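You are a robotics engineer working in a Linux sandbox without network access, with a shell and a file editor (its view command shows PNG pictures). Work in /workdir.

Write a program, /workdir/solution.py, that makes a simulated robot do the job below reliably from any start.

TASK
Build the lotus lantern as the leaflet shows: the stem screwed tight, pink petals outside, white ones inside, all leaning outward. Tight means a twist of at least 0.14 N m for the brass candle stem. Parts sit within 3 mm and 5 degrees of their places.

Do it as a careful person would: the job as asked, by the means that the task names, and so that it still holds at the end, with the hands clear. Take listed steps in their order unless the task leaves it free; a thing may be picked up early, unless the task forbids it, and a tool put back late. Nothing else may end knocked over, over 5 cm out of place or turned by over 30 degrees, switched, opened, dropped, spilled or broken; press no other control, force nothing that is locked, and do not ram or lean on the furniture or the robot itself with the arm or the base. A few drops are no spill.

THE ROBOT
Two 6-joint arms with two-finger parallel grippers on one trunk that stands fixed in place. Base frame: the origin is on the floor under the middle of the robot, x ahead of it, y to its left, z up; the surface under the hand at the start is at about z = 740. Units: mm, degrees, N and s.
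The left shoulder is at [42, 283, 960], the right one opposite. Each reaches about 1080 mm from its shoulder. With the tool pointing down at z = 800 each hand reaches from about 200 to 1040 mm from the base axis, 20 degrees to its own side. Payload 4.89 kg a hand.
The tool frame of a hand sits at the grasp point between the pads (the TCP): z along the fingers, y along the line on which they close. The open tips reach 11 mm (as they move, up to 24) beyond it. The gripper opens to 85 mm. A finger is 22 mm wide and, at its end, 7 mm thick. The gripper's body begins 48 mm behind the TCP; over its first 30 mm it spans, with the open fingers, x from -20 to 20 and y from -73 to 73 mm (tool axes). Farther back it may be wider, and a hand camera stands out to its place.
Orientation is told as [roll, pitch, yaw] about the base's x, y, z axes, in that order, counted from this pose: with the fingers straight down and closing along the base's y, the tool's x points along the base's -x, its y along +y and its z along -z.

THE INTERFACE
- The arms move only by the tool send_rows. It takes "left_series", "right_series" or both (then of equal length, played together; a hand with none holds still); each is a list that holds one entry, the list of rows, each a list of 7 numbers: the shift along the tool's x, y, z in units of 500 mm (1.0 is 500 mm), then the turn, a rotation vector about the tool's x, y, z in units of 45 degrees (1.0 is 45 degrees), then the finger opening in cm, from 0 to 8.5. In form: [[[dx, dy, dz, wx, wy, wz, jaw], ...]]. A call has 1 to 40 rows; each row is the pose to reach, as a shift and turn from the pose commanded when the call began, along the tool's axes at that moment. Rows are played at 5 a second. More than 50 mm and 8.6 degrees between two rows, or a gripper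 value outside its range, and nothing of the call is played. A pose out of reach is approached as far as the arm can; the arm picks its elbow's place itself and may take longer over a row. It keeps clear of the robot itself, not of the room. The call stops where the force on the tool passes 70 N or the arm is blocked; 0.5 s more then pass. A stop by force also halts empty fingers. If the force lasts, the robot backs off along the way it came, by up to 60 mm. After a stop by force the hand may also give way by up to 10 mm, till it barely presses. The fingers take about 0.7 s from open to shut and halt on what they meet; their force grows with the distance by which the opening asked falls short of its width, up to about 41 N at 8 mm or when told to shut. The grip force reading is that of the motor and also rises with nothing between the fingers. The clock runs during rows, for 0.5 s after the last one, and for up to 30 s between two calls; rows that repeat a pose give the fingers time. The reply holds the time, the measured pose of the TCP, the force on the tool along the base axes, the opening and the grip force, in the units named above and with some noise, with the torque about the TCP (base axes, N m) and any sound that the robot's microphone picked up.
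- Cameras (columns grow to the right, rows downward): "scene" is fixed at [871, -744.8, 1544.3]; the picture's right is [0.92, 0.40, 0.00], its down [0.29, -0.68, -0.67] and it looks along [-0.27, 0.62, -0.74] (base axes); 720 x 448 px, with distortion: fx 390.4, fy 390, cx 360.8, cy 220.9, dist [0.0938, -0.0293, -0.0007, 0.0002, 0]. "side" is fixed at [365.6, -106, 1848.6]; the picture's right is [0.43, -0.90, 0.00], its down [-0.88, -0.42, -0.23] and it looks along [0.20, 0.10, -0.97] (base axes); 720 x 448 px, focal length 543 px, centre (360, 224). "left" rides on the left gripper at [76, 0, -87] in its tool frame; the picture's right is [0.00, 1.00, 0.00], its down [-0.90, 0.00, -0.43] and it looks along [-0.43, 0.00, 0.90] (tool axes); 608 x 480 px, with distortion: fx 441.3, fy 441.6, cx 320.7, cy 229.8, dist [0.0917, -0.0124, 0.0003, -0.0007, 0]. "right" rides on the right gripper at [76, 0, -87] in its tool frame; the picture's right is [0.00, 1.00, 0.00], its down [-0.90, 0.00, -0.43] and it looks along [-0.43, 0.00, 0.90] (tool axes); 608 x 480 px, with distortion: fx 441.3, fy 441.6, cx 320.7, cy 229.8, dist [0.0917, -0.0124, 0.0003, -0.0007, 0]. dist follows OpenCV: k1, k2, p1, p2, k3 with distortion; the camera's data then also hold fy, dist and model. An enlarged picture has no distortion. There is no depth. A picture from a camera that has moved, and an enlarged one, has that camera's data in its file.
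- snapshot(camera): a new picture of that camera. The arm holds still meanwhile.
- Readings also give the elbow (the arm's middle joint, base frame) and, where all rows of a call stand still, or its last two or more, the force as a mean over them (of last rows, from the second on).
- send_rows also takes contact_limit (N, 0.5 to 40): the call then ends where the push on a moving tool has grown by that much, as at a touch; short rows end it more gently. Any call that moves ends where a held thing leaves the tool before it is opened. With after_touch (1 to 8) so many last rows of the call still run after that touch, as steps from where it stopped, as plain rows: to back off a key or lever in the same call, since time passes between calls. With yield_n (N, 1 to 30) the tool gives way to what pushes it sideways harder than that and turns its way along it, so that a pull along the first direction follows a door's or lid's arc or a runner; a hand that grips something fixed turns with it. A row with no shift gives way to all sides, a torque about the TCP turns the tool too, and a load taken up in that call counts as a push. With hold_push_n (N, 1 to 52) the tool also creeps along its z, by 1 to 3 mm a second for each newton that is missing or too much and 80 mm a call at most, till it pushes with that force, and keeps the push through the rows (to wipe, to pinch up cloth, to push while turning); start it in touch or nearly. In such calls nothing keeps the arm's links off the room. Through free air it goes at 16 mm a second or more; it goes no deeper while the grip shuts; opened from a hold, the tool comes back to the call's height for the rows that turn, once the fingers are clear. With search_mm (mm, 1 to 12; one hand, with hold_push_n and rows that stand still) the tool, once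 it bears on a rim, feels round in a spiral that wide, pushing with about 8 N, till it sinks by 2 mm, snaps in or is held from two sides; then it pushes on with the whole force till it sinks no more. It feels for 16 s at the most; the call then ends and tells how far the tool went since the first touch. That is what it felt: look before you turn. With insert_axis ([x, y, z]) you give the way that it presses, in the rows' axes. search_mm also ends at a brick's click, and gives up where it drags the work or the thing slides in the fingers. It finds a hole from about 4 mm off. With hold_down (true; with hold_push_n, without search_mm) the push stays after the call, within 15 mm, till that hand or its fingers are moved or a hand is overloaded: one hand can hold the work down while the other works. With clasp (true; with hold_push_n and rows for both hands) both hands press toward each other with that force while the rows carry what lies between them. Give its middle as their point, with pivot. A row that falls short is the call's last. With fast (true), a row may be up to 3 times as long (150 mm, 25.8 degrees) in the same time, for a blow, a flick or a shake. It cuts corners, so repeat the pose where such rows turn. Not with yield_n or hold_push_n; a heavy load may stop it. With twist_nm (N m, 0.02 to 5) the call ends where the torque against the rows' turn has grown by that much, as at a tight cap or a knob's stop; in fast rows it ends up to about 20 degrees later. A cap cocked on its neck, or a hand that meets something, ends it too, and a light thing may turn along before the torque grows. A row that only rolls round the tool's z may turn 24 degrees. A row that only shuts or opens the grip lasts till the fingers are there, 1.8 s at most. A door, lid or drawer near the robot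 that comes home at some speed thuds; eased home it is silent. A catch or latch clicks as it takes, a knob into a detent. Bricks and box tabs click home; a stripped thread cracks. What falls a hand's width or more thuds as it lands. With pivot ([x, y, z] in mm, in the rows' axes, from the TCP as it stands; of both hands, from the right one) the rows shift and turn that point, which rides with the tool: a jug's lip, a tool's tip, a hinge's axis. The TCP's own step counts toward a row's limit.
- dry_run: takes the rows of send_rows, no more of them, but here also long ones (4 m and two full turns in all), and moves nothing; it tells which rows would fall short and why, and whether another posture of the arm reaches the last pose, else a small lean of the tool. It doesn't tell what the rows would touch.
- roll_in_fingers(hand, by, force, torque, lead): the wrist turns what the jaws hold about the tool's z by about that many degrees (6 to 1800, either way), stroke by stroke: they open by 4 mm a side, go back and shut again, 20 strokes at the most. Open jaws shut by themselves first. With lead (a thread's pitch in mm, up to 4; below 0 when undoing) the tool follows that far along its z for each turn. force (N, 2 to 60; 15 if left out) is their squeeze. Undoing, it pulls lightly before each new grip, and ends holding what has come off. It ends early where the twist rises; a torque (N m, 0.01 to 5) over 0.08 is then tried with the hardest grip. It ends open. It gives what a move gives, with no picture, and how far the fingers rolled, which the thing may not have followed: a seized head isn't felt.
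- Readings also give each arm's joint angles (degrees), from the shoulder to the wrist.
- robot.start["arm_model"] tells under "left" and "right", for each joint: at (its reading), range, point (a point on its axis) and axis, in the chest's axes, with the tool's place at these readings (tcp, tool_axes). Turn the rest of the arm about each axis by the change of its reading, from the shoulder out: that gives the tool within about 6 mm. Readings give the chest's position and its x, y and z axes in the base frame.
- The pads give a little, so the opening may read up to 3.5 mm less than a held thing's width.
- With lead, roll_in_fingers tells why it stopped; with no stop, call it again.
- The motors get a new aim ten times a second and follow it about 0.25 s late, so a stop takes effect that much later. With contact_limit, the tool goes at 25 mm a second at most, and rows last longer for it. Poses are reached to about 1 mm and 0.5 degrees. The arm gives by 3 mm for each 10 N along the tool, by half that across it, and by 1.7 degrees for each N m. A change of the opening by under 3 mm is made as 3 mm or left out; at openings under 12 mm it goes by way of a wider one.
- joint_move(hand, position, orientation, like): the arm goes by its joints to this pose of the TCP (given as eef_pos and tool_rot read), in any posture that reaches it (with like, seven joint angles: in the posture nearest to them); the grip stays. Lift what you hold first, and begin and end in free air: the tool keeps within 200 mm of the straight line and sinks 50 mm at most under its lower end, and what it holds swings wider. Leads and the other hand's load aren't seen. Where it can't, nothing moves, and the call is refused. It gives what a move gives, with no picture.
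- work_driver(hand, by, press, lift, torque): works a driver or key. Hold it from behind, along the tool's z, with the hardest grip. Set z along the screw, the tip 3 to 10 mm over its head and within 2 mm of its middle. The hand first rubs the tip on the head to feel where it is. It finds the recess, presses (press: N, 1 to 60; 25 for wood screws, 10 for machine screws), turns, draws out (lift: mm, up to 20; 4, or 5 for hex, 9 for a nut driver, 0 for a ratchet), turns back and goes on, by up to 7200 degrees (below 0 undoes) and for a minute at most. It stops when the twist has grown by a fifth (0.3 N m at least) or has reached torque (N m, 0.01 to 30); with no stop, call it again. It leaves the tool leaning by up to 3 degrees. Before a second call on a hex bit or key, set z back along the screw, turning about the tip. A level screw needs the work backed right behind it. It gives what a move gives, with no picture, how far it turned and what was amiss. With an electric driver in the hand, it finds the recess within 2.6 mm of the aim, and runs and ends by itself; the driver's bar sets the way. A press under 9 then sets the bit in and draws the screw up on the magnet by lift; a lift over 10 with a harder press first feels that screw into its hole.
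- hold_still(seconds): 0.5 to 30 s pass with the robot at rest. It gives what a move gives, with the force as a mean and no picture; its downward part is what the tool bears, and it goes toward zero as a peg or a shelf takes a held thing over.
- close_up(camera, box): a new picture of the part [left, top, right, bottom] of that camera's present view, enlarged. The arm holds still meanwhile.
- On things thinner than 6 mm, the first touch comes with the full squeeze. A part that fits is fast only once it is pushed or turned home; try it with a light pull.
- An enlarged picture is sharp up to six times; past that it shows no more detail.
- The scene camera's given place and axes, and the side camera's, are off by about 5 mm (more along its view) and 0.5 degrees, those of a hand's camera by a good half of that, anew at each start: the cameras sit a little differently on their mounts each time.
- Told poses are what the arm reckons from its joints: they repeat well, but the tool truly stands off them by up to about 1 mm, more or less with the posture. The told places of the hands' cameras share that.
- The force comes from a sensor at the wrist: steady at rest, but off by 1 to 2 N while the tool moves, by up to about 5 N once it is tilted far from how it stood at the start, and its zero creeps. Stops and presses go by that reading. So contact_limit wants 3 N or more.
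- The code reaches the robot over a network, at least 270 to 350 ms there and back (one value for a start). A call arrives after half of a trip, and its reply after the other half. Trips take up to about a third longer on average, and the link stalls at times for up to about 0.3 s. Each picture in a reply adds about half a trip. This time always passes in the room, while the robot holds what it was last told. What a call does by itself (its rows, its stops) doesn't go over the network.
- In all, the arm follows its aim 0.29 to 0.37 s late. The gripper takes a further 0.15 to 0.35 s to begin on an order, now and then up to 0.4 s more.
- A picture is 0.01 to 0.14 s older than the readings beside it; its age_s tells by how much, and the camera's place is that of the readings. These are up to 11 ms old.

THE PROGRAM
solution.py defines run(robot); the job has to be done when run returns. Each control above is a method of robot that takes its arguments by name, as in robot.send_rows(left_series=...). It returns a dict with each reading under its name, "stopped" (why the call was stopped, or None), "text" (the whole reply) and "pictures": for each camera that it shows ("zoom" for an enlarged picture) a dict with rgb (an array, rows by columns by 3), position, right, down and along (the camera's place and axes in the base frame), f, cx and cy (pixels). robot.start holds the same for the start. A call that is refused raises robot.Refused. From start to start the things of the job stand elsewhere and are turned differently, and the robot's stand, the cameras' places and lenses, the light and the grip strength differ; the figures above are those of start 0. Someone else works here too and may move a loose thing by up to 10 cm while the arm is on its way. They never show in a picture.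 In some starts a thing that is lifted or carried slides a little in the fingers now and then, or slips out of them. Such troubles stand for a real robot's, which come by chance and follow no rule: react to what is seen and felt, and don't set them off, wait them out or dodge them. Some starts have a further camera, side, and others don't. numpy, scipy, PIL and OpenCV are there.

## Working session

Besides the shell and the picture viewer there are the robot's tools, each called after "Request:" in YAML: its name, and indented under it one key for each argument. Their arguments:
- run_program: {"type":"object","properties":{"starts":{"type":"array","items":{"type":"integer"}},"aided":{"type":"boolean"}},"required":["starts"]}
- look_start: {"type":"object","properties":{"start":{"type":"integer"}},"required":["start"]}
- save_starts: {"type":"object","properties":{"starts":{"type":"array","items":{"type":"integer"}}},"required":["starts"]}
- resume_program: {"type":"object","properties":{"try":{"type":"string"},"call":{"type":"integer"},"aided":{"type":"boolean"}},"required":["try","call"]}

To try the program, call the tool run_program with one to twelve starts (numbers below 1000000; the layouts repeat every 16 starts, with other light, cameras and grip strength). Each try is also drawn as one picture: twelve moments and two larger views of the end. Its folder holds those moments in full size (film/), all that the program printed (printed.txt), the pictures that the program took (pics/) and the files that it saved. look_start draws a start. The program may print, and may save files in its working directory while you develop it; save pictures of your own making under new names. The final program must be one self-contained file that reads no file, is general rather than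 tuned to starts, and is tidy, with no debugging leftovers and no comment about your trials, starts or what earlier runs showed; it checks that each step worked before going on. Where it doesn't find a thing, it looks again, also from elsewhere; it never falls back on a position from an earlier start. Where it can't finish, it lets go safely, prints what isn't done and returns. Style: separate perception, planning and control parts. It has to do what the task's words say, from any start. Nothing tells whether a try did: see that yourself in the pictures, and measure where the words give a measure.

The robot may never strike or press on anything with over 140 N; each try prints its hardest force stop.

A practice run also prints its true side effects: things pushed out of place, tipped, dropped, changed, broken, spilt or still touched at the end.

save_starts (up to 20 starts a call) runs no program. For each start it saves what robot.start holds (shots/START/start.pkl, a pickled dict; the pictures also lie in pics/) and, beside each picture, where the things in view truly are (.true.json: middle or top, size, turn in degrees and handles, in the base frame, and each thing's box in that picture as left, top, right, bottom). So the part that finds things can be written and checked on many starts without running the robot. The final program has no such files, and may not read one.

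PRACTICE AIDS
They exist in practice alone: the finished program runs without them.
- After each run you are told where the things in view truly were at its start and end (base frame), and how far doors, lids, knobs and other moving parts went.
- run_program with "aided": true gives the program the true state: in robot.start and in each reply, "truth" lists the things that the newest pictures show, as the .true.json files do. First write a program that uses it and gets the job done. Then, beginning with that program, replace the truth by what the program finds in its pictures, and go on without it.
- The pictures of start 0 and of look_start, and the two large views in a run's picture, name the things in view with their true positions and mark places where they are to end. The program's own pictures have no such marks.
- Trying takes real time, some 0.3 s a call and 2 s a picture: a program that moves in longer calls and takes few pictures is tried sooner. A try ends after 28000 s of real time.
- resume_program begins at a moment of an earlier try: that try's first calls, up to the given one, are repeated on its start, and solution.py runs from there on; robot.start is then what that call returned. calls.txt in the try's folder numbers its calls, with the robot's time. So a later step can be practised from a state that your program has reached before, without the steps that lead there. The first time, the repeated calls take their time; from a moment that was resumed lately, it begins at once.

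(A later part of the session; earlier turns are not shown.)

```bash
cd /workdir; cat src/35_find.py src/37_check.py
```

```text
# ======================================================================================
# Perception: finding the things on the table
# ======================================================================================

MAP_CORNER, MAP_STEP, MAP_CELLS = np.array([150.0, -760.0]), 2.0, (500, 720)


def map_point(cells):
    return MAP_CORNER + MAP_STEP * np.asarray(cells, float)


def top_view(view, z):
    """What a view shows at height z, as a map with x down its rows; and where it shows it."""
    rows, columns = (np.arange(n // 10 + 2) * 10 - 5.5 for n in MAP_CELLS)
    spots = map_point(grid(rows, columns))
    pixels = view.project(np.c_[spots, np.full(len(spots), z)]).astype(np.float32)
    pixels = cv2.resize(pixels.reshape(len(rows), len(columns), 2), None, fx=10, fy=10)
    pixels = np.ascontiguousarray(pixels[10:-10, 10:-10])
    seen = cv2.remap(view.clear, pixels[..., 0], pixels[..., 1], cv2.INTER_NEAREST)
    return view.sample(view.colours, pixels), seen > 0


def greenness(colours):
    red, green, blue = cv2.split(colours)
    return np.clip(8 * (green - np.maximum(red, blue)) / (red + green + blue + 0.2), 0, 0.5) * 2


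def warmth(colours):
    """Near 0 for the table, 0.5 for wood, more for brass and amber."""
    red, green, blue = cv2.split(colours)
    return np.clip((red - blue) / (red + 0.1), 0, 1) * (green > 0.9 * blue)


def brassiness(colours):
    """Brass is warm, or white with glare."""
    return np.maximum(warmth(colours), np.clip(2 * (colours[..., 1] - 1.3), 0, 0.8))


def paleness(colours):
    return np.log(colours.min(axis=2) + 0.2)


def pinkness(colours):
    red, green, blue = cv2.split(colours)
    return (np.minimum(red, 1.5 * blue - 0.5 * green) + blue - 2 * green) / (red + blue + 0.1)


def mosaic(views, z, measure):
    """A measure of colour over the table, averaged over the views that show each place."""
    maps = [top_view(view, z) for view in views]
    count = sum(seen.astype(np.float32) for _, seen in maps)
    return sum(measure(colours) * seen for colours, seen in maps) / np.maximum(count, 1), count > 0


def masked_mean(values, seen, kernel):
    kernel = kernel.astype(np.float32) / kernel.sum()
    seen = seen.astype(np.float32)
    share = cv2.filter2D(seen, -1, kernel, borderType=cv2.BORDER_CONSTANT)
    total = cv2.filter2D(values * seen, -1, kernel, borderType=cv2.BORDER_CONSTANT)
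    return total / np.maximum(share, 0.05), share


def disc_spots(values, seen, radius, count):
    """The places where a disc of this radius stands out most from its surroundings."""
    reach = int((radius + 12) / MAP_STEP)
    distance = MAP_STEP * np.hypot(*np.mgrid[-reach:reach + 1, -reach:reach + 1])
    inside, share = masked_mean(values, seen, distance < radius - 1)
    around, _ = masked_mean(values, seen, (distance > radius + 4) & (distance < radius + 12))
    score = (inside - around) * np.clip(2.5 * share - 1, 0, 1)
    spots = []
    for _ in range(count):
        cell = np.unravel_index(score.argmax(), score.shape)
        spots.append(map_point(cell))
        cv2.circle(score, (int(cell[1]), int(cell[0])), int(radius / MAP_STEP), -9.0, -1)
    return spots


def views_of(views, points, most=4):
    """The nearest views that show most of these points."""
    showing = [view for view in views if view.sees(points).mean() > 0.6]
    return sorted(showing, key=lambda view: -view.scale(points[0]))[:most]


def fit_base(views, guess, reaches=(3, 2, 1, 0.6), hidden=None):
    return fit_shape(BASE, views, guess, guess, [6, 6, 0.3, 0.01, 0.01, 5], reaches, hidden)


def darkest_slots(view, guess, shift, twist):
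    """The pose, within this shift and twist of the guess, that puts the slots on dark spots."""
    shifts = grid(span(-shift, shift, 1.5), span(-shift, shift, 1.5), [0])
    poses = [guess @ pose_of(rotation=turn_z(angle)) for angle in span(-twist, twist, 2)]
    points = np.array([transform(pose, BASE.slots) for pose in poses])[:, None] + shifts[:, None]
    pixels = view.project(points.reshape(-1, 3)).reshape(len(poses), -1, 2)
    green, sigma = view.layers["green"], max(0.6, view.scale(guess[:3, 3]))
    darkness = ((cv2.GaussianBlur(green, (0, 0), sigma) + 5)
                / (cv2.GaussianBlur(green, (0, 0), 6 * sigma) + 5))
    score = np.where(view.contains(pixels), np.minimum(view.sample(darkness, pixels), 1), 1)
    score = score.reshape(points.shape[:3]).sum(axis=2)
    angle, spot = np.unravel_index(score.argmin(), score.shape)
    return shifted(poses[angle], shifts[spot])


def find_base(views):
    """The green disc; its slots tell how it is turned, but for steps of 60 degrees."""
    fits = []
    for spot in disc_spots(*mosaic(views, BASE_TOP, greenness), BASE_RADIUS, 3):
        guess = pose_of([*spot, BASE_TOP])
        fits += [fit_base([view], darkest_slots(view, guess, 15, 30), (2, 1.5, 1))
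                 for view in views_of(views, transform(guess, BASE.slots), 2)]
    best = max(fits, key=lambda fit: fit.evidence, default=None)
    return best.pose if best and best.support > 0.3 else None


def calibrate(views, base):
    """Each hand camera's true mount and the base's pose, or None if too few slots show."""
    hands = sorted({view.hand for view in views})
    spread = np.r_[10, 10, 10, np.tile([2, 2, 5, 0.3, 0.3, 0.3], len(hands)),
                   np.tile([0.2] * 3, len(views))]

    def mount_at(values, hand):
        at = 3 + 6 * hands.index(hand)
        return CAMERA_MOUNT @ motion_of(values[at:at + 6])

    def base_at(values):
        return shifted(base @ pose_of(rotation=turn_z(values[2])), [values[0], values[1], 0])

    def place_views(values):
        for view, wobble in zip(views, values[3 + 6 * len(hands):].reshape(-1, 3)):
            view.pose = shifted(view.tool @ mount_at(values, view.hand), wobble)

    def errors(values):
        place_views(values)
        return np.concatenate([m.errors(base_at(values)) for m in matches])

    matches = []
    for view in views:
        guess = darkest_slots(view, base, 18, 4)
        fit = fit_shape(BASE, [view], guess, guess, [5, 5, 5, 0.3, 0.3, 3], (3, 2, 1, 0.6))
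        if fit.support > 0.5:
            matches.append(match_edges(view, BASE, fit.pose, 0.6))
    if any(sum(m.view.hand == hand for m in matches) < 2 for hand in hands):
        return None
    weights = np.concatenate([m.weight for m in matches])
    values = np.zeros(len(spread))
    for tolerance in (10.0, 2.0, 0.4):
        values, _ = solve_robustly(errors, 0.25 * weights, tolerance, spread, values, rounds=2)
    place_views(values)
    return {hand: mount_at(values, hand) for hand in hands}, base_at(values)


def best_placing(values, template, angles):
    """Where and how turned a template of weights, given by (ahead, aside), best meets a map."""
    step = 2 * MAP_STEP
    offsets = step * np.stack(np.mgrid[-42:43, -62:63], -1)
    values = np.ascontiguousarray(values[::2, ::2], np.float32)
    placings = []
    for angle in angles:
        weights = template(*np.moveaxis(offsets @ turn_z(angle)[:2, :2], -1, 0))
        score = cv2.filter2D(values, -1, np.float32(weights), borderType=cv2.BORDER_CONSTANT)
        cell = np.unravel_index(score.argmax(), score.shape)
        placings.append((score[cell] * step ** 2, map_point(2 * np.array(cell)), angle))
    return max(placings, key=lambda placing: placing[0])


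def find_leaflet(views, base):
    """The long pale edge with which the leaflet stands on the table, behind the base."""
    def edge(ahead, aside):
        along = np.abs(aside) < LEAFLET.HALF_WIDTH
        paper = along & (ahead > 0) & (ahead < 16)
        table = ((along & (ahead < 0) & (ahead > -16))
                 | (~along & (np.abs(aside) < 245) & (np.abs(ahead) < 16)))
        return paper / paper.sum() - table / table.sum()

    def paper(colours):
        return np.clip(colours.min(axis=2) - 1, 0, 0.6)

    values, _ = mosaic(views, TABLE_Z, paper)
    values[:int((base[0, 3] - MAP_CORNER[0]) / MAP_STEP)] = 0
    _, spot, angle = best_placing(values, edge, span(-24, 24, 2))
    guess = pose_of([*spot, TABLE_Z], turn_z(angle))
    fit = fit_shape(LEAFLET, views, guess, guess, [8, 25, 0.1, 0.01, 0.01, 3], (14, 10, 6, 3))
    return fit.pose if fit.support > 0.25 else None


def woodenness(colours):
    """1 for a board, 0 for a petal that may lie on one, -1 for anything else."""
    red, green, blue = cv2.split(colours)
    wood = (red > 0.8) & (blue < 0.72 * red) & (blue > 0.33 * red) & (green < 0.93 * red)
    petal = (pinkness(colours) > 0.06) | (colours.min(axis=2) > 1.4)
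    return np.where(petal, 0.0, np.where(wood, 1.0, -1.0))


def find_racks(views):
    """The wooden boards, as (shape, pose)."""
    values, _ = mosaic(views, RACK_TOP, woodenness)
    racks = []
    for _ in RACKS:
        placings = [(*best_placing(values, shape.covers, np.arange(-90, 90, 5)), shape)
                    for shape in RACKS]
        score, spot, angle, shape = max(placings, key=lambda placing: placing[0])
        if score < 15000:
            break
        guess = pose_of([*spot, RACK_TOP], turn_z(angle))
        cell = (spot - MAP_CORNER) / MAP_STEP
        cv2.circle(values, (int(cell[1]), int(cell[0])), int(130 / MAP_STEP), -1.0, -1)
        fit = fit_shape(shape, views, guess, guess, [6, 6, 0.1, 0.01, 0.01, 3], (8, 5, 2.5))
        racks.append((shape, fit.pose))
    return racks


def fit_round(kind, views, guess):
    fit = fit_shape(ROUND[kind], views, guess, guess, [6, 6, 1, 0.01, 0.01, 0.01], (5, 3, 2, 1.5))
    return Part(kind, fit.pose, fit.support)


def find_round(kind, views, scene):
    """The stem, liner or tealight where it stands on the table, on a board or on the base."""
    shape, found = ROUND[kind], []
    measure = {"stem": brassiness, "liner": warmth, "tealight": paleness}[kind]
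    for floor in (TABLE_Z, RACK_TOP, BASE_TOP):
        top = floor + shape.height
        for spot in disc_spots(*mosaic(views, top, measure), shape.radius, 14):
            guess = pose_of([*spot, top])
            near = views_of(views, transform(guess, shape.cloud))
            if (near and scene.floor(guess[:3, 3])[0] == floor
                    and not scene.off_limits(guess[:3, 3], near[0].eye)):
                part = fit_round(kind, near, guess)
                found += [part] if any(looks_like(part, view) for view in near) else []
        best = max(found, key=lambda part: part.support, default=None)
        if best and best.support > 0.58:
            return best
    return None


def fit_petal(kind, views, guess, spread, reaches=(5, 3, 2, 1), pivot=None, hidden=None):
    """`spread`: shifts across, along and up, then pitch, roll and yaw about the pivot."""
    across = unit(guess[:3, 0] * [1, 1, 0])
    frame = pose_of(transform(guess, PETAL[kind].waist if pivot is None else pivot),
                    np.c_[across, np.cross(UP, across), UP])
    fit = fit_shape(PETAL[kind], views, guess, frame, spread, reaches, hidden)
    return Part(kind, fit.pose, fit.support)


def glass_blobs(view, kind):
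    """Outlines of the patches that may be a petal's glass, whole and sharply bounded."""
    if kind == "pink":
        values, levels = pinkness(view.colours), (0.05, 0.09, 0.14)
    else:
        values, levels = paleness(view.colours), np.arange(-0.3, 1.0, 0.09)
    edge = cv2.erode(view.clear, np.ones((5, 5)), borderValue=0) == 0
    blobs = []
    for level in levels:
        mask = cv2.morphologyEx((values > level).astype(np.uint8), cv2.MORPH_OPEN, np.ones((3, 3)))
        for contour in cv2.findContours(mask, cv2.RETR_LIST, cv2.CHAIN_APPROX_NONE)[0]:
            area = -cv2.contourArea(contour, oriented=True)
            if area < 150 or edge[contour[:, 0, 1], contour[:, 0, 0]].mean() > 0.12:
                continue
            moments = cv2.moments(contour)
            centre = np.array([moments["m10"], moments["m01"]]) / moments["m00"]
            spot = view.on_level(centre, TABLE_Z + 20)[0]
            solidity = area / cv2.contourArea(cv2.convexHull(contour))
            if 450 < area / view.scale(spot) ** 2 < 6500 and solidity > 0.8:
                blobs.append((solidity * area ** 0.08, centre, spot, contour))
    kept = []
    for blob in sorted(blobs, key=lambda blob: -blob[0]):
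        if all(np.linalg.norm(blob[2] - other[2]) > 8 for other in kept):
            kept.append(blob)
    return [blob[1:] for blob in kept]


@dataclass
class Attitude:
    """A way in which a petal may lie or stand, and how far a fit may stray from it."""
    name: str
    pose: np.ndarray
    spread: tuple


@lru_cache(maxsize=None)
def petal_attitudes(kind, unusual):
    """The usual ones, on the table or a board; or those in which a fall may leave it."""
    shape = PETAL[kind]
    if unusual:
        return [Attitude("any", shape.resting(turn_x(pitch) @ turn_z(roll), TABLE_Z + lift),
                         (8, 8, 6, 12, 20, 10))
                for pitch in range(-170, 190, 20) for roll in (0, -40, 40) for lift in (0, 22, 50)]
    flat, propped, standing = (turn_x(pitch) for pitch in (*shape.rests, -RESTING_LEAN))
    return [Attitude("flat", shape.resting(flat), (6, 6, 0.2, 0.3, 0.3, 8)),
            Attitude("propped", shape.resting(propped), (6, 6, 0.2, 1.5, 1.5, 8)),
            Attitude("on board", shape.resting(flat, RACK_TOP), (6, 6, 0.2, 0.3, 0.3, 8)),
            Attitude("standing", shape.resting(standing, TABLE_Z + 5), (6, 6, 0.2, 1, 0.5, 8))]


def likelihood(part, attitude, scene):
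    """The petal's support, less where it would hang in the air or be sunk into something."""
    floor = scene.floor(part.cloud)
    gaps = part.cloud[:, 2] - floor
    if attitude.name == "standing":
        return part.support * (floor[0] > TABLE_Z)
    if attitude.name == "on board":
        return part.support * (0.95 if np.mean(floor > TABLE_Z) > 0.7 else 0.0)
    hanging = attitude.name == "propped" and floor.max() == TABLE_Z
    return part.support * (0.85 if hanging else 1) * (0.8 if np.mean(gaps < -6) > 0.06 else 1)


def petal_guesses(view, kind, centre, contour, unusual, count):
    """The poses whose outlines look most like this blob."""
    shape = PETAL[kind]
    inside = np.zeros(view.rgb.shape[:2], np.uint8)
    cv2.drawContours(inside, [contour], -1, 1, -1)
    distance = (cv2.distanceTransform(inside, cv2.DIST_L2, 3)
                + cv2.distanceTransform(1 - inside, cv2.DIST_L2, 3))
    outline = (shape.wire + 1.5 * shape.inward)[::2]
    middle = np.average(shape.rim * [0, 1, 1], axis=0, weights=shape.rim[:, 0])
    yaws = np.array([turn_z(angle) for angle in range(0, 360, 6)])
    guesses = []
    for attitude in petal_attitudes(kind, unusual):
        rotations = yaws @ attitude.pose[:3, :3]
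        anchor = view.on_level(centre, transform(attitude.pose, middle)[2])[0]
        points = anchor + (outline - middle) @ rotations.transpose(0, 2, 1)
        pixels = view.project(points.reshape(-1, 3)).reshape(len(yaws), -1, 2)
        misfit = np.minimum(view.sample(distance, pixels) / view.scale(anchor), 6).mean(axis=1)
        for i in np.flatnonzero((misfit <= np.roll(misfit, 1)) & (misfit < np.roll(misfit, -1))):
            guesses.append((misfit[i], attitude,
                            pose_of(anchor - rotations[i] @ middle, rotations[i])))
    return [guess[1:] for guess in sorted(guesses, key=lambda g: g[0])[:count] if guess[0] < 4]


def same_part(a, b):
    """Whether two finds lie so much upon each other that they must be one part."""
    gaps = np.linalg.norm(a.cloud[::3, None, :2] - b.cloud[None, ::2, :2], axis=2)
    return a.kind == b.kind and np.mean(gaps.min(axis=1) < 6) > 0.6


def explains(part, view, pixel):
    hull = cv2.convexHull(view.project(part.cloud).astype(np.float32))
    depth = cv2.pointPolygonTest(hull, tuple(map(float, pixel)), True)
    return depth > 6 * view.scale(part.middle)


def find_petals(kind, views, scene, unusual=False):
    """The petals of one colour that the views show, other than those already in the scene."""
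    known, found = scene.built + scene.loose, []
    blobs = [(view, *blob) for view in views for blob in glass_blobs(view, kind)]
    blobs.sort(key=lambda blob: np.linalg.norm(blob[1] - blob[0].centre) / blob[0].focal[0])
    for view, centre, spot, contour in blobs:
        sure = known + [part for part in found if part.support > 0.55]
        if scene.off_limits(spot, view.eye) or any(explains(part, view, centre) for part in sure):
            continue
        tries = []
        for attitude, guess in petal_guesses(view, kind, centre, contour, unusual,
                                             10 if unusual else 7):
            near = views_of(views, transform(guess, PETAL[kind].cloud[::4]), 3) or [view]
            part = fit_petal(kind, near, guess, attitude.spread,
                             pivot=None if unusual else np.zeros(3))
            tries.append(Part(kind, part.pose, likelihood(part, attitude, scene)))
        best = max(tries, key=lambda part: part.support, default=None)
        if best and best.support > 0.33 and looks_like(best, view):
            found.append(best)
    kept = []
    for part in sorted(found, key=lambda part: -part.support):
        if not any(same_part(part, other) for other in known + kept):
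            kept.append(part)
    return kept


def looks_like(part, view):
    """Whether the middle of a part has the colour of its kind."""
    if part.kind in PETAL:
        spots = PETAL[part.kind].rim[3:-3] * [0, 1, 1]
    else:
        spots = circle(ROUND[part.kind].radius / 2, count=12)
    colours = view.sample(view.colours, view.project(transform(part.pose, spots))[None])
    pink, warm, brassy = (np.median(measure(colours)) for measure in (pinkness, warmth, brassiness))
    return {"pink": pink > 0.06, "white": pink < 0.06 and warm < 0.3, "stem": brassy > 0.5,
            "liner": warm > 0.45, "tealight": pink < 0.06 and warm < 0.3}[part.kind]
# ======================================================================================
# Perception: the whole scene, and second looks at single things
# ======================================================================================

SURE = 0.55                             # the support of a fit that needs no second thought


def surroundings(part):
    """Points that a picture of the part should hold."""
    return part.middle + 1.2 * (part.cloud - part.middle)


def find_again(views, scene, part):
    """A part about where it was last seen or left, if the views bear that out; else None."""
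    near = views_of(views, part.cloud[::4], 3)
    if not near:
        return None
    if part.kind in ROUND:
        found = fit_round(part.kind, near, part.pose)
    else:
        found = fit_widely(near, part, scene.screen())
    good = found.support > 0.4 and any(looks_like(found, view) for view in near)
    return found if good else None


def candidates(kind, views, scene, former):
    """Parts of a kind that the views show, or None; the costly searches come last."""
    yield from [find_round(kind, views, scene)] if kind in ROUND else find_petals(kind, views, scene)
    for part in former:
        if part.kind == kind and not any(same_part(part, other) for other in scene.loose):
            yield find_again(views, scene, part)
    if kind in PETAL:
        yield from find_petals(kind, views, scene, unusual=True)


def find_parts(views, scene, former):
    """Fill a scene with the loose parts that the lantern still lacks; `former` are hints."""
    for kind in SHAPE:
        new = (part for part in candidates(kind, views, scene, former) if part
               and not any(same_part(part, other) for other in scene.built + scene.loose))
        for part in itertools.islice(new, len(scene.free_places(kind))):
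            scene.loose.append(part)
    scene.outline_ground()


def refit_base(views, scene, *others, about=None):
    """The base again, by its free slots, if it is close to where it was."""
    behind_parts = scene.screen(*others)
    taken = np.array([scene.seat(place)[:3, 3] for place in scene.filled if place[0] in PETAL]
                     + [np.zeros(3)])

    def hidden(points, eye):
        return behind_parts(points, eye) | (cdist(points[:, :2], taken[:, :2]).min(axis=1) < 11)

    def fit_from(guess):
        return fit_shape(BASE, views, guess, guess if about is None else about,
                         [3, 3, 0.2, 0.01, 0.01, 1.0], (2.5, 1.5, 1, 0.6), hidden)

    fit = fit_from(scene.base)
    if fit.support < 0.8 and len(views) == 1 and about is None:
        fit = max(fit, fit_from(darkest_slots(views[0], scene.base, 9, 24)),
                  key=lambda fit: fit.support)
    return fit


def track_base(views, scene):
    """The base wherever it now is, turned so that the petals that were set keep their slots."""
    petals = [(fit_seated(views, scene, place), place)
              for place in scene.filled if place[0] in PETAL]
    fit = refit_base(views, scene)
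    by_slots = fit.support > 0.45 and fit.evidence > 12
    by_petals = sum(part.support > 0.35 and gap_between(part.pose, scene.seat(place))[0] < 4
                    for part, place in petals) > max(1, len(petals) / 2)
    if by_petals or by_slots:
        return scene.base if by_petals or gap_between(fit.pose, scene.base)[0] < 3 else fit.pose
    base = find_base(views)
    if base is None:
        return None

    def agreement(turned):
        moved = replace(scene, base=turned)
        return (sum(fit_seated(views, moved, place).support
                    for place in scene.filled if place[0] in PETAL)
                - gap_between(turned, scene.base)[1] / 1000)
    return max((base @ pose_of(rotation=turn_z(60 * k)) for k in range(6)), key=agreement)


def fit_near(views, part, spread, hidden=None, reaches=(4, 3, 2, 1, 0.6)):
    """A petal again, close to where it is thought to be.  `spread`: shifts, then turns."""
    frame = pose_of(part.middle, part.pose[:3, :3])
    fit = fit_shape(PETAL[part.kind], views, part.pose, frame, spread, reaches, hidden)
    return Part(part.kind, fit.pose, fit.support)


def fit_rings(views, part, spread, axes=np.eye(3)):
    """A round part in close views.  Its rings are easily mixed up, so it takes several guesses.

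    `spread`: shifts along the `axes`, then tilts about the first two."""
    steps = grid(*([0, -3, 3, -6, 6] if free >= 3 else [0] for free in spread[:3]))
    best = Part(part.kind, part.pose, 0.0)
    for step in sorted(steps, key=np.linalg.norm):
        guess = shifted(part.pose, axes @ step)
        fit = fit_shape(RINGS[part.kind], views, guess, pose_of(guess[:3, 3], axes),
                        [*spread, 0.01], (3, 2, 1, 0.6))
        if fit.support > best.support + 0.03:
            best = Part(part.kind, fit.pose, fit.support)
        if best.support > 0.76:
            break
    return best


def fit_widely(views, part, hidden=None):
    """Like fit_near(), but for a petal that may have tipped or slid a good deal."""
    best = fit_near(views, part, (3, 3, 3, 5, 3, 3), hidden)
    if best.support < 0.65:
        frame = pose_of(part.middle, part.pose[:3, :3])
        steps = np.diag([7, 7, 7, 14, 14, 14])
        for step in (*steps, *-steps, 2 * steps[3], -2 * steps[3]):
            guess = Part(part.kind, frame @ motion_of(step) @ inverse(frame) @ part.pose)
            fit = fit_near(views, guess, (6, 6, 6, 12, 12, 12), hidden, (7, 5, 3, 2, 1, 0.6))
            if fit.support > best.support + 0.03:
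                best = fit
    return best


def refit_loose(view, scene, part):
    """A loose part in a close view; None if it isn't about where it was."""
    if part.kind in ROUND:
        found = fit_rings([view], part, (4, 4, 0.2, 0.01, 0.01))
        return found if found.support > SURE else None
    hidden = scene.screen(*(other for other in scene.loose if other is not part))
    found = fit_petal(part.kind, [view], part.pose, (4, 4, 0.8, 2, 3, 4), (4, 3, 2, 1, 0.6),
                      hidden=hidden)
    if found.support < 0.62:
        found = max(found, fit_widely([view], part, hidden), key=lambda fit: fit.support)
    return found if found.support > 0.45 else None


def fit_seated(views, scene, place):
    """A part in its place in the lantern."""
    part = Part(place[0], scene.seat(place))
    if part.kind in ROUND:
        return fit_rings(views, part, (2, 2, 3, 1, 1))
    others = replace(scene, filled=[other for other in scene.filled if other != place])
    return fit_near(views, part, (2, 2, 2, 4, 2, 2), others.screen())


def review_places(views, scene):
    """Update which places are filled.  A petal that stands askew counts as loose again."""
    for kind in SHAPE:
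        for place in places_of(kind):
            filled = place in scene.filled
            if (ON_TOP.get(kind), 0) in scene.filled or (kind == "stem" and not filled):
                continue                # it is covered, or has yet to be tightened
            part = fit_seated(views, scene, place)
            seated = part.support > (0.4 if filled else SURE) and is_seated(part, scene, place)
            if seated and not filled:
                scene.filled.append(place)
                scene.loose = [other for other in scene.loose if not same_part(other, part)]
            elif filled and not seated:
                scene.filled.remove(place)
                scene.loose.append(part)


def is_on_stud(part, scene):
    return part.kind == "stem" and np.linalg.norm((part.pose - scene.base)[:2, 3]) < 5


def is_seated(part, scene, place):
    """Whether a part stands in its place, within what a picture can tell."""
    offset = inverse(scene.seat(place, lean=0)) @ part.pose
    if part.kind in ROUND:
        return np.linalg.norm(offset[:2, 3]) < 3 and -6 < offset[2, 3] < 2.8
    return (np.all(np.abs(offset[:3, 3]) < [3.5, 3.5, 3.0]) and abs(pitch_of(offset)) < 7
            and abs(offset[0, 2]) < np.sin(np.radians(5)))
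```

```bash
cd /workdir; cat src/40_room.py; cat src/45_jobs.py | head -260
```

```text
# ======================================================================================
# Planning: keeping clear of things on the way
# ======================================================================================

FAR = 40.0                              # a clearance that is plenty
TRAVEL_CLEARANCE, NARROW_PASSAGE = 18.0, 4.0
LEAST_LEEWAY = 3.0
ROW_SHIFT, ROW_TURN = 46.0, 8.2
PARKINGS = np.array([[480.0, 450.0, 1050.0], [620.0, 620.0, 1200.0], [330.0, 600.0, 1120.0]])


def parkings(hand):
    """Where an idle hand may rest, the nearest place first."""
    return [pose_of(place * [1, SIDE[hand], 1], TOOL_DOWN) for place in PARKINGS]


@dataclass
class Load:
    """A part in a hand, with its pose in the tool frame and the width that the fingers feel."""
    kind: str
    pose: np.ndarray
    width: float

    def cloud(self, tool):
        return transform(tool @ self.pose, SHAPE[self.kind].cloud)

    def tool_for(self, pose):
        return pose @ inverse(self.pose)


def figure_of(kinematics, tool, opening, load=None):
    """An arm as balls (x, y, z, radius), for the other arm to keep off."""
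    hand = transform(tool, hand_points(round(opening))[0])
    balls = [np.c_[hand, np.full(len(hand), 3.0)]]
    posture = kinematics.solve(tool)
    if posture:
        balls.append(np.c_[posture.balls, posture.radii + 10])
    if load:
        cloud = load.cloud(tool)
        balls.append(np.c_[cloud, np.zeros(len(cloud))])
    return np.concatenate(balls)


class Room:
    """What an arm has to keep off: the things of a scene, and perhaps the other arm."""

    def __init__(self, scene, without=(), figure=np.zeros((0, 4))):
        parts = [part for part in scene.built + scene.loose if part not in without]
        self.drums = np.array([(*scene.base[:2, 3], BASE_RADIUS, BASE_TOP)]
                              + [(*part.pose[:2, 3], ROUND[part.kind].radius, part.pose[2, 3])
                                 for part in parts if part.kind in ROUND])
        self.racks = [(inverse(pose), np.r_[shape.half, 0]) for shape, pose in scene.racks]
        self.to_leaflet = None if scene.leaflet is None else inverse(scene.leaflet)
        petals = np.concatenate([part.cloud for part in parts if part.kind in PETAL]
                                + [np.zeros((1, 3))])
        self.points = np.concatenate([petals, figure[:, :3]])
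        self.radii = np.concatenate([np.full(len(petals), 0.5), figure[:, 3]])
        self.tree = cKDTree(self.points)

    def solid_distances(self, points):
        """From the base, the round parts, the boards, the leaflet, the wall and the next desk."""
        x, y, z = points.T
        gaps = [np.maximum(cdist(points[:, :2], self.drums[:, :2]) - self.drums[:, 2],
                           z[:, None] - self.drums[:, 3]).min(axis=1),
                np.maximum(WORK_HALF_SIZE[1] - np.abs(y - WORK_MIDDLE[1]), z - TABLE_Z - 70)]
        gaps += [box_distances(transform(to_rack, points), -half - 100 * UP, half)
                 for to_rack, half in self.racks]
        if self.to_leaflet is not None:
            x, y, z = transform(self.to_leaflet, points).T
            depth, _, height = LEAFLET.TOP
            face = (z * depth - x * height) / np.hypot(depth, height)
            gaps += [np.max([face, np.abs(y) - LEAFLET.HALF_WIDTH, z - height], axis=0) - 4,
                     LEAFLET.WALL - x]
        return np.min(gaps, axis=0)

    def distances(self, points):
        return np.minimum(self.solid_distances(points), self.tree.query(points)[0] - 2)

    def distance_to(self, cloud):
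        return self.distances(cloud).min()

    def clearance(self, kinematics, tool, opening, load=None):
        """The least gap around the arm, the hand and its load; negative where they don't fit.

        The fingers' ends may go close to things and right down to the table, the rest may not."""
        posture = kinematics.solve(tool)
        if posture is None or posture.leeway < 0:
            return -FAR
        points, slim = hand_points(round(opening))
        hand, boxes = transform(tool, points), gripper_boxes(opening)
        local = transform(inverse(tool), self.points)
        near = box_distances(local, boxes.min(axis=(0, 1)), boxes.max(axis=(0, 1))) < FAR + self.radii
        hand[slim, 2] += 4
        gaps = [np.minimum(self.solid_distances(hand), hand[:, 2] - TABLE_Z) - 3 * ~slim,
                box_distances(local[near, None], boxes[:, 0], boxes[:, 1])
                - self.radii[near, None] - 3 * ~SLIM_BOXES,
                np.minimum(self.solid_distances(posture.balls), posture.balls[:, 2] - TABLE_Z)
                - posture.radii - 8,
                (cdist(posture.balls, self.points) - self.radii).min(axis=1) - posture.radii - 8]
        if load:
            cloud = load.cloud(tool)
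            gaps += [self.distance_to(cloud), cloud[:, 2] - TABLE_Z]
        return min(np.min(gap, initial=FAR) for gap in gaps)

    def clearance_along(self, kinematics, tools, opening, load=None, enough=0.0):
        """The least clearance at these poses; it gives up at the first one below `enough`."""
        least = FAR
        for tool in tools:
            least = min(least, self.clearance(kinematics, tool, opening, load))
            if least < enough:
                break
        return least


def line(start, goal, step=ROW_SHIFT):
    """Evenly spaced poses on the shortest way from `start` (left out) to `goal`."""
    distance, angle = gap_between(start, goal)
    count = int(max(1, np.ceil(distance / step), np.ceil(angle / ROW_TURN)))
    return [blend(start, goal, (k + 1) / count) for k in range(count)]


def glide(kinematics, start, goal):
    """Like line(), but the wrist rolls the way round that its range allows.  None if it can't."""
    ends = [kinematics.solve(pose) for pose in (start, goal)]
    if None in ends:
        return None
    swing = unit(np.cross(start[:3, 2], goal[:3, 2])) * angle_between(start[:3, 2], goal[:3, 2])
    count = len(line(start, goal))
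    while count < 150:
        path = [start]
        for share in np.arange(1, count + 1) / count:
            pose = pose_of(start[:3, 3] + share * (goal - start)[:3, 3],
                           turn(share * swing) @ start[:3, :3])
            posture = kinematics.solve(pose)
            if posture is None:
                return None
            roll = ends[0].roll + share * (ends[1].roll - ends[0].roll)
            path.append(pose @ pose_of(rotation=turn_z((roll - posture.roll) * kinematics.mirror[1])))
        excess = max(gap_between(a, b)[1] for a, b in zip(path, path[1:])) / ROW_TURN
        if excess <= 1:
            return path[1:-1] + [goal]
        count = int(np.ceil(count * excess))
    return None


def raised(pose, height):
    return shifted(pose, max(0.0, height - pose[2, 3]) * UP)


def ways_between(kinematics, start, goal):
    """Paths that go up, across and down to the goal, the lowest first."""
    ends = [[raised(start, height), raised(goal, height)]
            for height in (0, *(TABLE_Z + np.array([130, 170, 220, 290, 400])))]
    bent = [[a, pose_of([520, (a + b)[1, 3] / 2, max(a[2, 3], b[2, 3])], blend(a, b, 0.5)[:3, :3]), b]
            for a, b in ends[3:]]
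    for corners in ends + bent:
        path = []
        for a, b in zip([start] + corners, corners + [goal]):
            leg = [] if max(gap_between(a, b)) < 0.1 else glide(kinematics, a, b)
            if leg is None:
                break
            path += path[-1:] * bool(leg) + leg
        else:
            yield path or [goal]


def route(room, kinematics, start, goal, opening, load=None):
    """The lowest way to the goal that is well clear, else the widest one; None if there is none."""
    at_start, at_goal = (room.clearance(kinematics, pose, opening, load) for pose in (start, goal))
    if at_goal < 0:
        return None
    plenty = min(TRAVEL_CLEARANCE, at_start - 2, at_goal - 2)
    widest, best = min(NARROW_PASSAGE, plenty), None
    for path in ways_between(kinematics, start, goal):
        between = [blend(a, b, 0.5) for a, b in zip([start] + path, path)]
        clearance = room.clearance_along(kinematics, path + between, opening, load, widest)
        if clearance >= plenty:
            return path
        if clearance > widest + (best is not None):
            widest, best = clearance, path
    return best


def camera_tool(target, bearing, dip, distance, mount=CAMERA_MOUNT):
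    """The tool pose from which a hand's camera looks at a target, along this bearing and dip."""
    along = np.cos(np.radians(dip)) * heading(bearing) - np.sin(np.radians(dip)) * UP
    right = heading(bearing + 90)
    camera = pose_of(target - distance * along, np.c_[right, np.cross(along, right), along])
    return camera @ inverse(mount)
# ======================================================================================
# Planning: which part next, by which hand and with which grip
# ======================================================================================

FINGER_PLAY = 9.0                       # the fingers come this much wider than the part
RELEASE_PLAY = 6.0                      # and leave it this much wider
LOOK_BACK = 70.0                        # a hand looks at a part from this far before its grip
HOVER = 100.0                           # a petal arrives this high over its seat
TIP_HEIGHT = 0.7                        # of the fingertips over what a part lies on
LANTERN_BERTH = 235.0                   # other work is done this far from the lantern's middle
SETTING_LEANS = {"pink": (-20, -10, -28, -35, 0, -42), "white": (15, 25, 5, -5, 35, -12)}
NUDGES = np.array([(20, 0), (-20, 0), (30, 0), (-30, 0), (0, 30), (0, -30), (45, 0), (-45, 0),
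                   (0, 55), (0, -55), (0, 90), (0, -90)], float)
NO_WAY = 1e4


@dataclass(frozen=True)
class Grip:
    """A way to put the fingers to a part.

    Styles that hold it: "rim" round a round part; "waist" by a petal's edges, fit for setting
    it in; "tab" by the ends of its tab, fit for handing it over; "across" only to move it away.
    Styles that push a petal: "tip" with open fingers astride; "heel" with shut ones behind it.
    The angle is the hand's lean in a petal's frame, or its yaw over a round part."""
    kind: str
    style: str
    angle: float
    camera_inside: bool = True
    cost: float = 0.0

    @property
    def width(self):
        whole = SHAPE[self.kind].width
        return {"tab": 16.0, "tip": 0.37 * whole, "heel": 0.0}.get(self.style, whole)

    @property
    def opening(self):
        return 0.0 if self.style == "heel" else self.width + FINGER_PLAY

    @property
    def depths(self):
        """How far the fingertips should reach past their point of the part, and at least."""
        if self.style == "rim":
            return ROUND[self.kind].grip_depth, 5.0
        return {"waist": (9.0, 2.5), "tab": (6.5, 0.3), "across": (7.0, 1.2),
                "tip": (4.0, -2.0), "heel": (6.0, -2.0)}[self.style]

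    @property
    def point(self):
        """The point, in the part's frame, that comes between the fingers."""
        if self.style == "rim":
            return np.zeros(3)
        shape = PETAL[self.kind]
        return {"tab": 6.5 * UP, "tip": shape.tip,
                "heel": -16 * unit(shape.tip)}.get(self.style, shape.waist)

    @cached_property
    def pose(self):
        """Of the tool in the part's frame."""
        if self.style == "rim":
            rotation = turn_z(self.angle)
        else:
            rotation = turn_x(-self.angle) @ turn_z(90 if self.camera_inside else -90)
        return backed(pose_of(self.point, rotation @ TOOL_DOWN),
                      finger_reach(self.width) - self.depths[0])

    def tool_on(self, part):
        """The tool's pose for this grip; the fingers stay level if the part is nearly so."""
        tool = part.pose @ self.pose
        level = tool[:3, 1] * [1, 1, 0]
        roll = min(angle_between(tool[:3, 1], level), 8.0)
        return turned_about(tool, turn(roll * unit(np.cross(tool[:3, 1], level))),
                            transform(part.pose, self.point))

    def following(self, before, after):
        """This grip once a part was seen better; one from above keeps its way through the room."""
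        if self.style in ("rim", "waist"):
            return self
        return replace(self, angle=self.angle + wrap(pitch_of(after.pose) - pitch_of(before.pose)))

    @property
    def load(self):
        return Load(self.kind, inverse(self.pose), self.width)


@lru_cache(maxsize=None)
def setting_grips(kind):
    if kind in ROUND:
        return [Grip(kind, "rim", yaw, cost=abs(yaw) / 90) for yaw in range(-165, 180, 15)]
    return [Grip(kind, "waist", lean, inside, 1.5 * rank + (0 if inside else 14))
            for rank, lean in enumerate(SETTING_LEANS[kind]) for inside in (True, False)]


def pitch_of(pose):
    return float(np.degrees(np.arctan2(pose[2, 1], pose[2, 2])))


def upright_grips(part, style):
    """Grips from about straight above on a petal as it lies."""
    return [Grip(part.kind, style, pitch_of(part.pose) + tilt, inside, abs(tilt) / 4 + inside)
            for tilt in (0, -12, 12, -24, 24) for inside in (False, True)]


def tightness(clearance):
    """The cost of having this little room."""
    return NO_WAY if clearance < 0 else 4 * max(0.0, 3.8 - clearance)


def lies_under(lower, upper):
    """Whether one part would lift the other one with it."""
    near = cdist(lower.cloud[:, :2], upper.cloud[:, :2]) < 3.5
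    above = (upper.cloud[:, 2] - lower.cloud[:, 2:])[near]
    return len(above) > 5 and above.mean() > 0


def tip_height(scene, tool, width):
    """How high the fingertips stay over the floor while they shut on, or leave, this width."""
    ys = np.array([width, width + FINGER_PLAY + 14]) / 2
    tips = transform(tool, grid([-11, 0, 11], np.r_[ys, -ys], [finger_reach(width)]))
    return float(np.min(tips[:, 2] - scene.floor(tips)))


@dataclass
class Pick:
    """Where a hand is to shut on a part."""
    part: Part
    hand: str
    grip: Grip
    tool: np.ndarray
    cost: float

    def load(self, tool):
        """How the part sits in a hand that shut on it at this pose; shutting centres it."""
        pose = inverse(tool) @ self.part.pose
        off_centre = transform(pose, self.grip.point)[1]
        return Load(self.part.kind, shifted(pose, [0, -off_centre, 0]), self.grip.width)


@dataclass
class Job:
    """Take a part; perhaps hand it over at a meeting pose; set it in its place, or else aside.

    With a `nudge` (see nudged()) the part isn't taken, but pushed over the table."""
    pick: Pick
    place: tuple = None
    second_grip: Grip = None
    meeting: np.ndarray = None
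    nudge: np.ndarray = None


def nudged(pose, part, nudge):
    """A pose that goes with a petal as it swings round its tab and slides the way it points."""
    (angle, distance), tab = nudge, part.pose[:3, 3]
    return shifted(turned_about(pose, turn_z(angle), tab),
                   distance * unit((part.middle - tab) * [1, 1, 0]))


class Planner:
    def __init__(self, kinematics):
        self.kinematics = kinematics
        self.parked = {hand: [kinematics[hand].solve(pose) for pose in parkings(hand)]
                       for hand in HANDS}
        self.failed_picks, self.failed_settings, self.laid_aside = [], [], []
        self.crowding = {}

    def strain(self, hand, tool):
        """The cost of a posture near the arm's limits, or near the other arm while that rests."""
        posture = self.kinematics[hand].solve(tool)
        if posture is None or posture.leeway < LEAST_LEEWAY:
            return NO_WAY
        apart = max(map(posture.distance_to, self.parked[OTHER[hand]]))
        if apart < 35:
            return NO_WAY
        return 0.3 * max(0.0, 14 - posture.leeway) + 0.1 * max(0.0, 90 - apart)

    # ---- taking a part

    def pick(self, scene, room, part, hand, grip):
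        """The pick with this hand and grip, or None if there is no room for it."""
        centred = grip.tool_on(part)
        if centred[2, 2] > -0.55:
            return None
        cost = max(self.strain(hand, backed(centred, back)) for back in (0, LOOK_BACK))
        if cost >= NO_WAY:
            return None

        def squeezed_in(sidestep):
            """The cost and the pose with the fingers this far off the middle."""
            tool = shifted(centred, sidestep * centred[:3, 1])
            lack = max(0.0, TIP_HEIGHT - tip_height(scene, tool, grip.width)) / -tool[2, 2]
            if lack > grip.depths[0] - grip.depths[1]:
                return NO_WAY, tool
            tool = backed(tool, lack)
            way = [backed(tool, back) for back in (0, 10, 25, 45)] + [shifted(tool, 55 * UP)]
            clearance = room.clearance_along(self.kinematics[hand], way, grip.opening)
            return tightness(clearance) + 0.25 * lack ** 2 + abs(sidestep), tool

        squeeze, tool = squeezed_in(0)
        if squeeze > 7:
            squeeze, tool = min((squeeze, tool), squeezed_in(-3), squeezed_in(3),
                                key=lambda way: way[0])
        if squeeze >= NO_WAY or room.clearance(self.kinematics[hand], backed(tool, LOOK_BACK),
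                                               WIDE_OPEN) < 2:
            return None
        cost += squeeze + grip.cost - SIDE[hand] * tool[1, 3] / 250
        cost += sum(3 + 12 * (old.hand == hand and gap_between(old.tool, tool)[1] < 8)
                    for old in self.failures(part))
        return Pick(part, hand, grip, tool, cost)

    def failures(self, part):
        return [old for old in self.failed_picks
                if np.linalg.norm(old.part.middle - part.middle) < 12]

    def picks(self, scene, room, part, grips):
        found = [self.pick(scene, room, part, hand, grip) for hand in HANDS for grip in grips]
        return sorted(filter(None, found), key=lambda pick: pick.cost)

    def useful_picks(self, scene, room, part):
        """Picks after which the part can go to the lantern."""
        tabs = upright_grips(part, "tab") if part.kind in PETAL else []
        return self.picks(scene, room, part, setting_grips(part.kind) + tabs)

    # ---- setting it in

    def setting_cost(self, scene, room, hand, load, place):
        kinematics = self.kinematics[hand]
        tool = load.tool_for(scene.seat(place, lean=0))
        way = ([shifted(tool, height * UP) for height in (0, 15, 35, 60, HOVER)]
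               + [backed(tool, back) for back in (15, 35, LOOK_BACK)])
        cost = max(self.strain(hand, pose) for pose in (tool, way[4], way[-1]))
        if cost < NO_WAY:
            cost += tightness(room.clearance_along(kinematics, way, load.width + RELEASE_PLAY))
        return cost + 8 * self.failed_settings.count((hand, place))

    def lookout(self, scene, hand, load, place):
        """Where to hold a petal over its slot so that the hand's camera sees both, and if it does."""
        mouth, room = slot_pose(scene.base, *place), Room(scene)
        slot = transform(mouth, grid([-8, 0, 8], [-2.5, 0, 2.5, 4.5], [0]))

        def hidden(tool):
            eye = (tool @ CAMERA_MOUNT)[:3, 3]
            return scene.screen(Part(load.kind, tool @ load.pose))(slot, eye).mean()

        tools = [load.tool_for(mouth @ pose_of([0, outward, 16])) for outward in (0, 5, 10, 16)]
        tool = min(tools[:1] + [tool for tool in tools[1:] if room.clearance(
            self.kinematics[hand], tool, load.width, load) > 4], key=hidden)
        return tool, hidden(tool) < 0.3

    def round_seat(self, scene, hand, load):
        """The pose for a round part in its place that suits the hand best; it may turn at will."""
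        room, seat = Room(scene), scene.seat((load.kind, 0))
        kinematics = self.kinematics[hand]

        def cost(pose):
            tool = load.tool_for(pose)
            return (self.strain(hand, tool) + gap_between(tool, pose_of(rotation=TOOL_DOWN))[1] / 30
                    + tightness(room.clearance(kinematics, tool, WIDE_OPEN)))
        return min((seat @ pose_of(rotation=turn_z(yaw)) for yaw in range(0, 360, 15)), key=cost)

    def meeting_pose(self, scene, pick, second_grip):
```

```bash
cd /workdir; cat src/45_jobs.py | tail -n +261
```

```text
        """Where, over the table and off the lantern, a petal can pass from hand to hand."""
        giver, taker = pick.hand, OTHER[pick.hand]
        holds = {giver: inverse(pick.part.pose) @ pick.tool, taker: second_grip.pose}
        openings = {giver: pick.grip.opening, taker: second_grip.opening}
        room = Room(scene, [pick.part])

        def way(hand, pose):
            return [backed(pose @ holds[hand], back) for back in (0, 35, LOOK_BACK)]

        def suits(hand, pose):
            return (all(self.strain(hand, tool) < 2 for tool in way(hand, pose)[::2])
                    and room.clearance_along(self.kinematics[hand], way(hand, pose), 65,
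                                             enough=20) >= 20)

        def passes(hand, pose):
            """Whether a hand can come and go while the other one holds the petal."""
            other = OTHER[hand]
            figure = figure_of(self.kinematics[other], pose @ holds[other], openings[other])
            return Room(scene, [pick.part], figure).clearance_along(
                self.kinematics[hand], way(hand, pose), openings[hand]) >= 4

        apart = wrap(pick.grip.angle - second_grip.angle)
        attitude = (turn_z(0 if apart * SIDE[giver] > 0 else 180)
                    @ turn_x(second_grip.angle + apart / 2))
        spots = scene.spots(70, 30)
        from_lantern = np.linalg.norm(spots[:, :2] - scene.base[:2, 3], axis=1)
        detour = np.linalg.norm(spots - pick.part.middle, axis=1) + from_lantern
        spots = spots[np.argsort(detour + 10 * np.maximum(LANTERN_BERTH - from_lantern, 0))][:24]
        for yaws in ((0, -20, 20), (-45, 45, -70, 70)):
            poses = (pose_of(spot + height * UP, turn_z(yaw) @ attitude)
                     for spot, height, yaw in itertools.product(spots, (75, 130), yaws))
            suitable = (pose for pose in poses if all(suits(hand, pose) for hand in HANDS))
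            for pose in itertools.islice(suitable, 12):
                if all(passes(hand, pose) for hand in HANDS):
                    return pose
        return None

    def petal_job(self, scene, parts):
        """Shares the free slots out among the loose petals, and returns the job to begin with."""
        room, kind = Room(scene), parts[0].kind
        places, grips = scene.free_places(kind), setting_grips(kind)
        setting = {(hand, grip, place): self.setting_cost(scene, room, hand, grip.load, place)
                   for hand in HANDS for grip in grips for place in places}
        options = {}
        for i, part in enumerate(parts):
            picks = self.useful_picks(scene, room, part)
            for j, place in enumerate(places):
                way = np.linalg.norm(scene.seat(place)[:3, 3] - part.middle) / 150
                jobs = [(way + pick.cost + setting[pick.hand, pick.grip, place], Job(pick, place))
                        for pick in picks if pick.grip.style == "waist"]
                jobs += [(way + 16 + pick.cost + grip.cost + setting[OTHER[pick.hand], grip, place],
                          Job(pick, place, grip))
                         for pick in picks if pick.grip.style == "tab" for grip in grips]
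                options[i, j] = sorted((job for job in jobs if job[0] < NO_WAY / 2),
                                       key=lambda job: job[0])
        costs = np.array([[options[i, j][0][0] if options[i, j] else 100.0
                           for j in range(len(places))] for i in range(len(parts))])
        shares = set(zip(*linear_sum_assignment(costs + self.doubts(parts)[:, None])))
        hurry = self.urgencies(scene, parts)
        for i, j in sorted(options, key=lambda ij: (-hurry[ij[0]] + costs[ij] / 10
                                                    + 3 * (ij not in shares))):
            for _, job in options[i, j][:4]:
                if job.second_grip:
                    job.meeting = self.meeting_pose(scene, job.pick, job.second_grip)
                if job.second_grip is None or job.meeting is not None:
                    return job
        return None

    @staticmethod
    def doubts(parts):
        return np.array([60 * max(0.0, 0.5 - part.support) for part in parts])

    def urgencies(self, scene, parts):
        """Petals near the lantern go first; doubtful, awkward and covered ones go last."""
        return [-np.linalg.norm(part.middle - scene.base[:3, 3]) / 200 - doubt / 5
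                - len(self.failures(part))
                - 10 * any(lies_under(part, other) for other in scene.loose if other is not part)
                for part, doubt in zip(parts, self.doubts(parts))]

    # ---- moving it out of the way

    def outlook(self, scene, part):
        """For each hand, the cost of its best useful pick of a part once the pink petals stand."""
        grown = replace(scene, filled=scene.filled + scene.free_places("pink"))
        room = Room(grown, [part])
        crowded = room.tree.query(part.cloud)[0].min() < 18
        picks = [] if crowded else self.useful_picks(grown, room, part)
        return [min([30.0] + [pick.cost for pick in picks if pick.hand == hand]) for hand in HANDS]

    def crowds_lantern(self, scene, part):
        """Whether a petal is in the way of the pink ones, or would be out of reach beside them."""
        if part not in self.crowding:
            distance = np.linalg.norm(part.cloud[:, :2] - scene.base[:2, 3], axis=1).min()
            self.crowding[part] = (distance < LANTERN_BERTH - 20 and min(
                self.outlook(replace(scene, loose=[]), part)) > 17)
        return self.crowding[part]

    def resting_place(self, scene, hand, load, near):
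        """A free place on the table or a board where the hand can lay its load down."""
        room, kinematics = Room(scene), self.kinematics[hand]
        if load.kind in ROUND:
            rest = pose_of((TABLE_Z + ROUND[load.kind].height) * UP)
        else:
            shape = PETAL[load.kind]
            lean = pitch_of(load.pose) + 180
            rest = shape.resting(turn_x(lean + np.clip(wrap(shape.rests[0] - lean), -48, 48)))
            rest = shifted(rest, -transform(rest, shape.waist) * [1, 1, 0])
        spots = scene.spots(25, 35)
        spots = spots[np.linalg.norm(spots[:, :2] - scene.base[:2, 3], axis=1) > LANTERN_BERTH - 35]
        spots[:, 2] = scene.floor(spots) - TABLE_Z
        spots = spots[np.argsort(np.linalg.norm(spots - near, axis=1) / 2 + np.abs(spots[:, 1])
                                 + 8 * spots[:, 2])]
        free = room.tree.query(spots + TABLE_Z * UP)[0]
        usable = []
        for berth in (30, 16):
            for spot, yaw in itertools.product(spots[free > berth + 15], range(0, 360, 45)):
                part = Part(load.kind, pose_of(spot, turn_z(yaw)) @ rest)
                if not self.is_free(scene, room, part, berth):
                    continue
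                tool = load.tool_for(part.pose)
                tool = shifted(tool, max(0.0, -tip_height(scene, tool, load.width)) * UP)
                way = [shifted(tool, up * UP) for up in (4, 30, 60)]
                if self.strain(hand, way[0]) > 1 or room.clearance_along(
                        kinematics, way, load.width + RELEASE_PLAY, enough=3) < 3:
                    continue
                costs = self.outlook(scene, part)
                usable.append((2 * min(costs) + max(costs), part.pose))
                if usable[-1][0] < 9 or len(usable) >= 30:
                    return min(usable, key=lambda place: place[0])[1]
        return min(usable, key=lambda place: place[0])[1] if usable else None

    @staticmethod
    def is_free(scene, room, part, berth):
        """Whether a part would lie on one level, with this much room all round it."""
        around = (part.cloud[::6, None] + circle(berth, count=8)).reshape(-1, 3)
        floor = scene.floor(around)
        if floor.min() != floor.max() or floor[0] == BASE_TOP:
            return False
        around[:, 2] = floor + 6
        return (room.solid_distances(around).min() > 0
                and room.tree.query(part.cloud)[0].min() > berth)

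    def any_picks(self, scene, room, part):
        grips = setting_grips(part.kind)
        if part.kind in PETAL:
            grips = upright_grips(part, "tab") + upright_grips(part, "across") + grips
        return self.picks(scene, room, part, grips)

    def clearing_job(self, scene, parts):
        """A job that moves one of these parts to a free place, unless that was done in vain."""
        room = Room(scene)
        parts = [part for part in parts
                 if sum(same_part(part, laid) for laid in self.laid_aside) < 2]
        for part in sorted(parts, key=lambda part: any(
                lies_under(part, other) for other in scene.loose if other is not part)):
            for pick in self.any_picks(scene, room, part):
                return Job(pick)
        return None

    def nudges(self, scene, part):
        """The nudges for which there is room, each with the petal as it would then lie."""
        room = Room(scene, [part])
        leeway = min(3.0, room.distance_to(part.cloud) - 2)
        picks = {style: self.picks(scene, Room(scene), part, upright_grips(part, style))
                 for style in ("tip", "heel")}
        for nudge in NUDGES:
            steps = np.outer([0.25, 0.5, 0.75, 1.0], nudge)
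            stages = [Part(part.kind, nudged(part.pose, part, step)) for step in steps]
            if (min(room.distance_to(stage.cloud) for stage in stages) < leeway
                    or scene.inset(stages[-1].middle) < -25):
                continue
            for pick in picks["heel" if nudge[1] > 0 else "tip"]:
                way = [nudged(pick.tool, part, step) for step in steps]
                if room.clearance_along(self.kinematics[pick.hand], way, pick.grip.opening) > 0:
                    yield Job(pick, nudge=nudge), stages[-1]
                    break

    def nudging_job(self, scene, parts):
        """A nudge after which one of the lying petals offers a grip, or at least has more room."""
        second_best, most_room = None, 2.0
        for part in parts:
            if part.kind in ROUND or part.pose[2, 2] > 0.93:
                continue
            room = Room(scene, [part])
            for job, moved in self.nudges(scene, part):
                if any(pick.cost < 14 for pick in self.any_picks(scene, room, moved)):
                    return job
                gain = np.mean(room.distances(moved.cloud) - room.distances(part.cloud))
                if gain > most_room:
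                    second_best, most_room = job, gain
        return second_best

    # ---- the order of things

    def freeing_job(self, scene, parts):
        """A job that makes room for a grip on one of these parts."""
        neighbours = [other for other in scene.loose if other not in parts and any(
            cdist(other.cloud, part.cloud).min() < 45 for part in parts)]
        return (self.clearing_job(scene, parts) or self.clearing_job(scene, neighbours)
                or self.nudging_job(scene, parts + neighbours))

    def next_job(self, scene, kind):
        """The next job towards having the parts of this kind in their places."""
        parts = [part for part in scene.loose if part.kind == kind]
        if not parts:
            return None
        if kind in ROUND:
            picks = self.useful_picks(scene, Room(scene), parts[0])
            return Job(picks[0], (kind, 0)) if picks else self.freeing_job(scene, parts)
        crowding = [part for part in scene.loose if part.kind in PETAL
                    and scene.free_places("pink") and self.crowds_lantern(scene, part)]
        crowding.sort(key=lambda part: part.kind == kind)
        only_one = [part.kind for part in crowding] == [kind]
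        job = (only_one and self.petal_job(scene, crowding) or self.freeing_job(scene, crowding)
               or self.petal_job(scene, parts) or self.freeing_job(scene, parts))
        if job and len(self.failures(job.pick.part)) >= 3:
            return self.nudging_job(scene, [job.pick.part]) or job
        return job


class HoleSearch:
    """Where to try next for a hole whose place is known only roughly."""

    def __init__(self, doubt, play):
        self.play = np.array(play)
        self.spots = grid(*[np.linspace(-3, 3, 25) * doubt] * 2)
        self.belief = np.exp(-0.5 * np.sum((self.spots / doubt) ** 2, axis=1)) + 0.01

    def chances(self, offsets):
        """Of going in from each offset, were the hole at each of the spots."""
        return np.exp(-np.sum(((offsets[:, None] - self.spots) / self.play) ** 2, axis=2) ** 2)

    def next_offset(self):
        return np.r_[self.spots[np.argmax(self.chances(self.spots) @ self.belief)], 0.0]

    def rule_out(self, offset):
        self.belief *= 1 - 0.85 * self.chances(offset[None, :2])[0]
```

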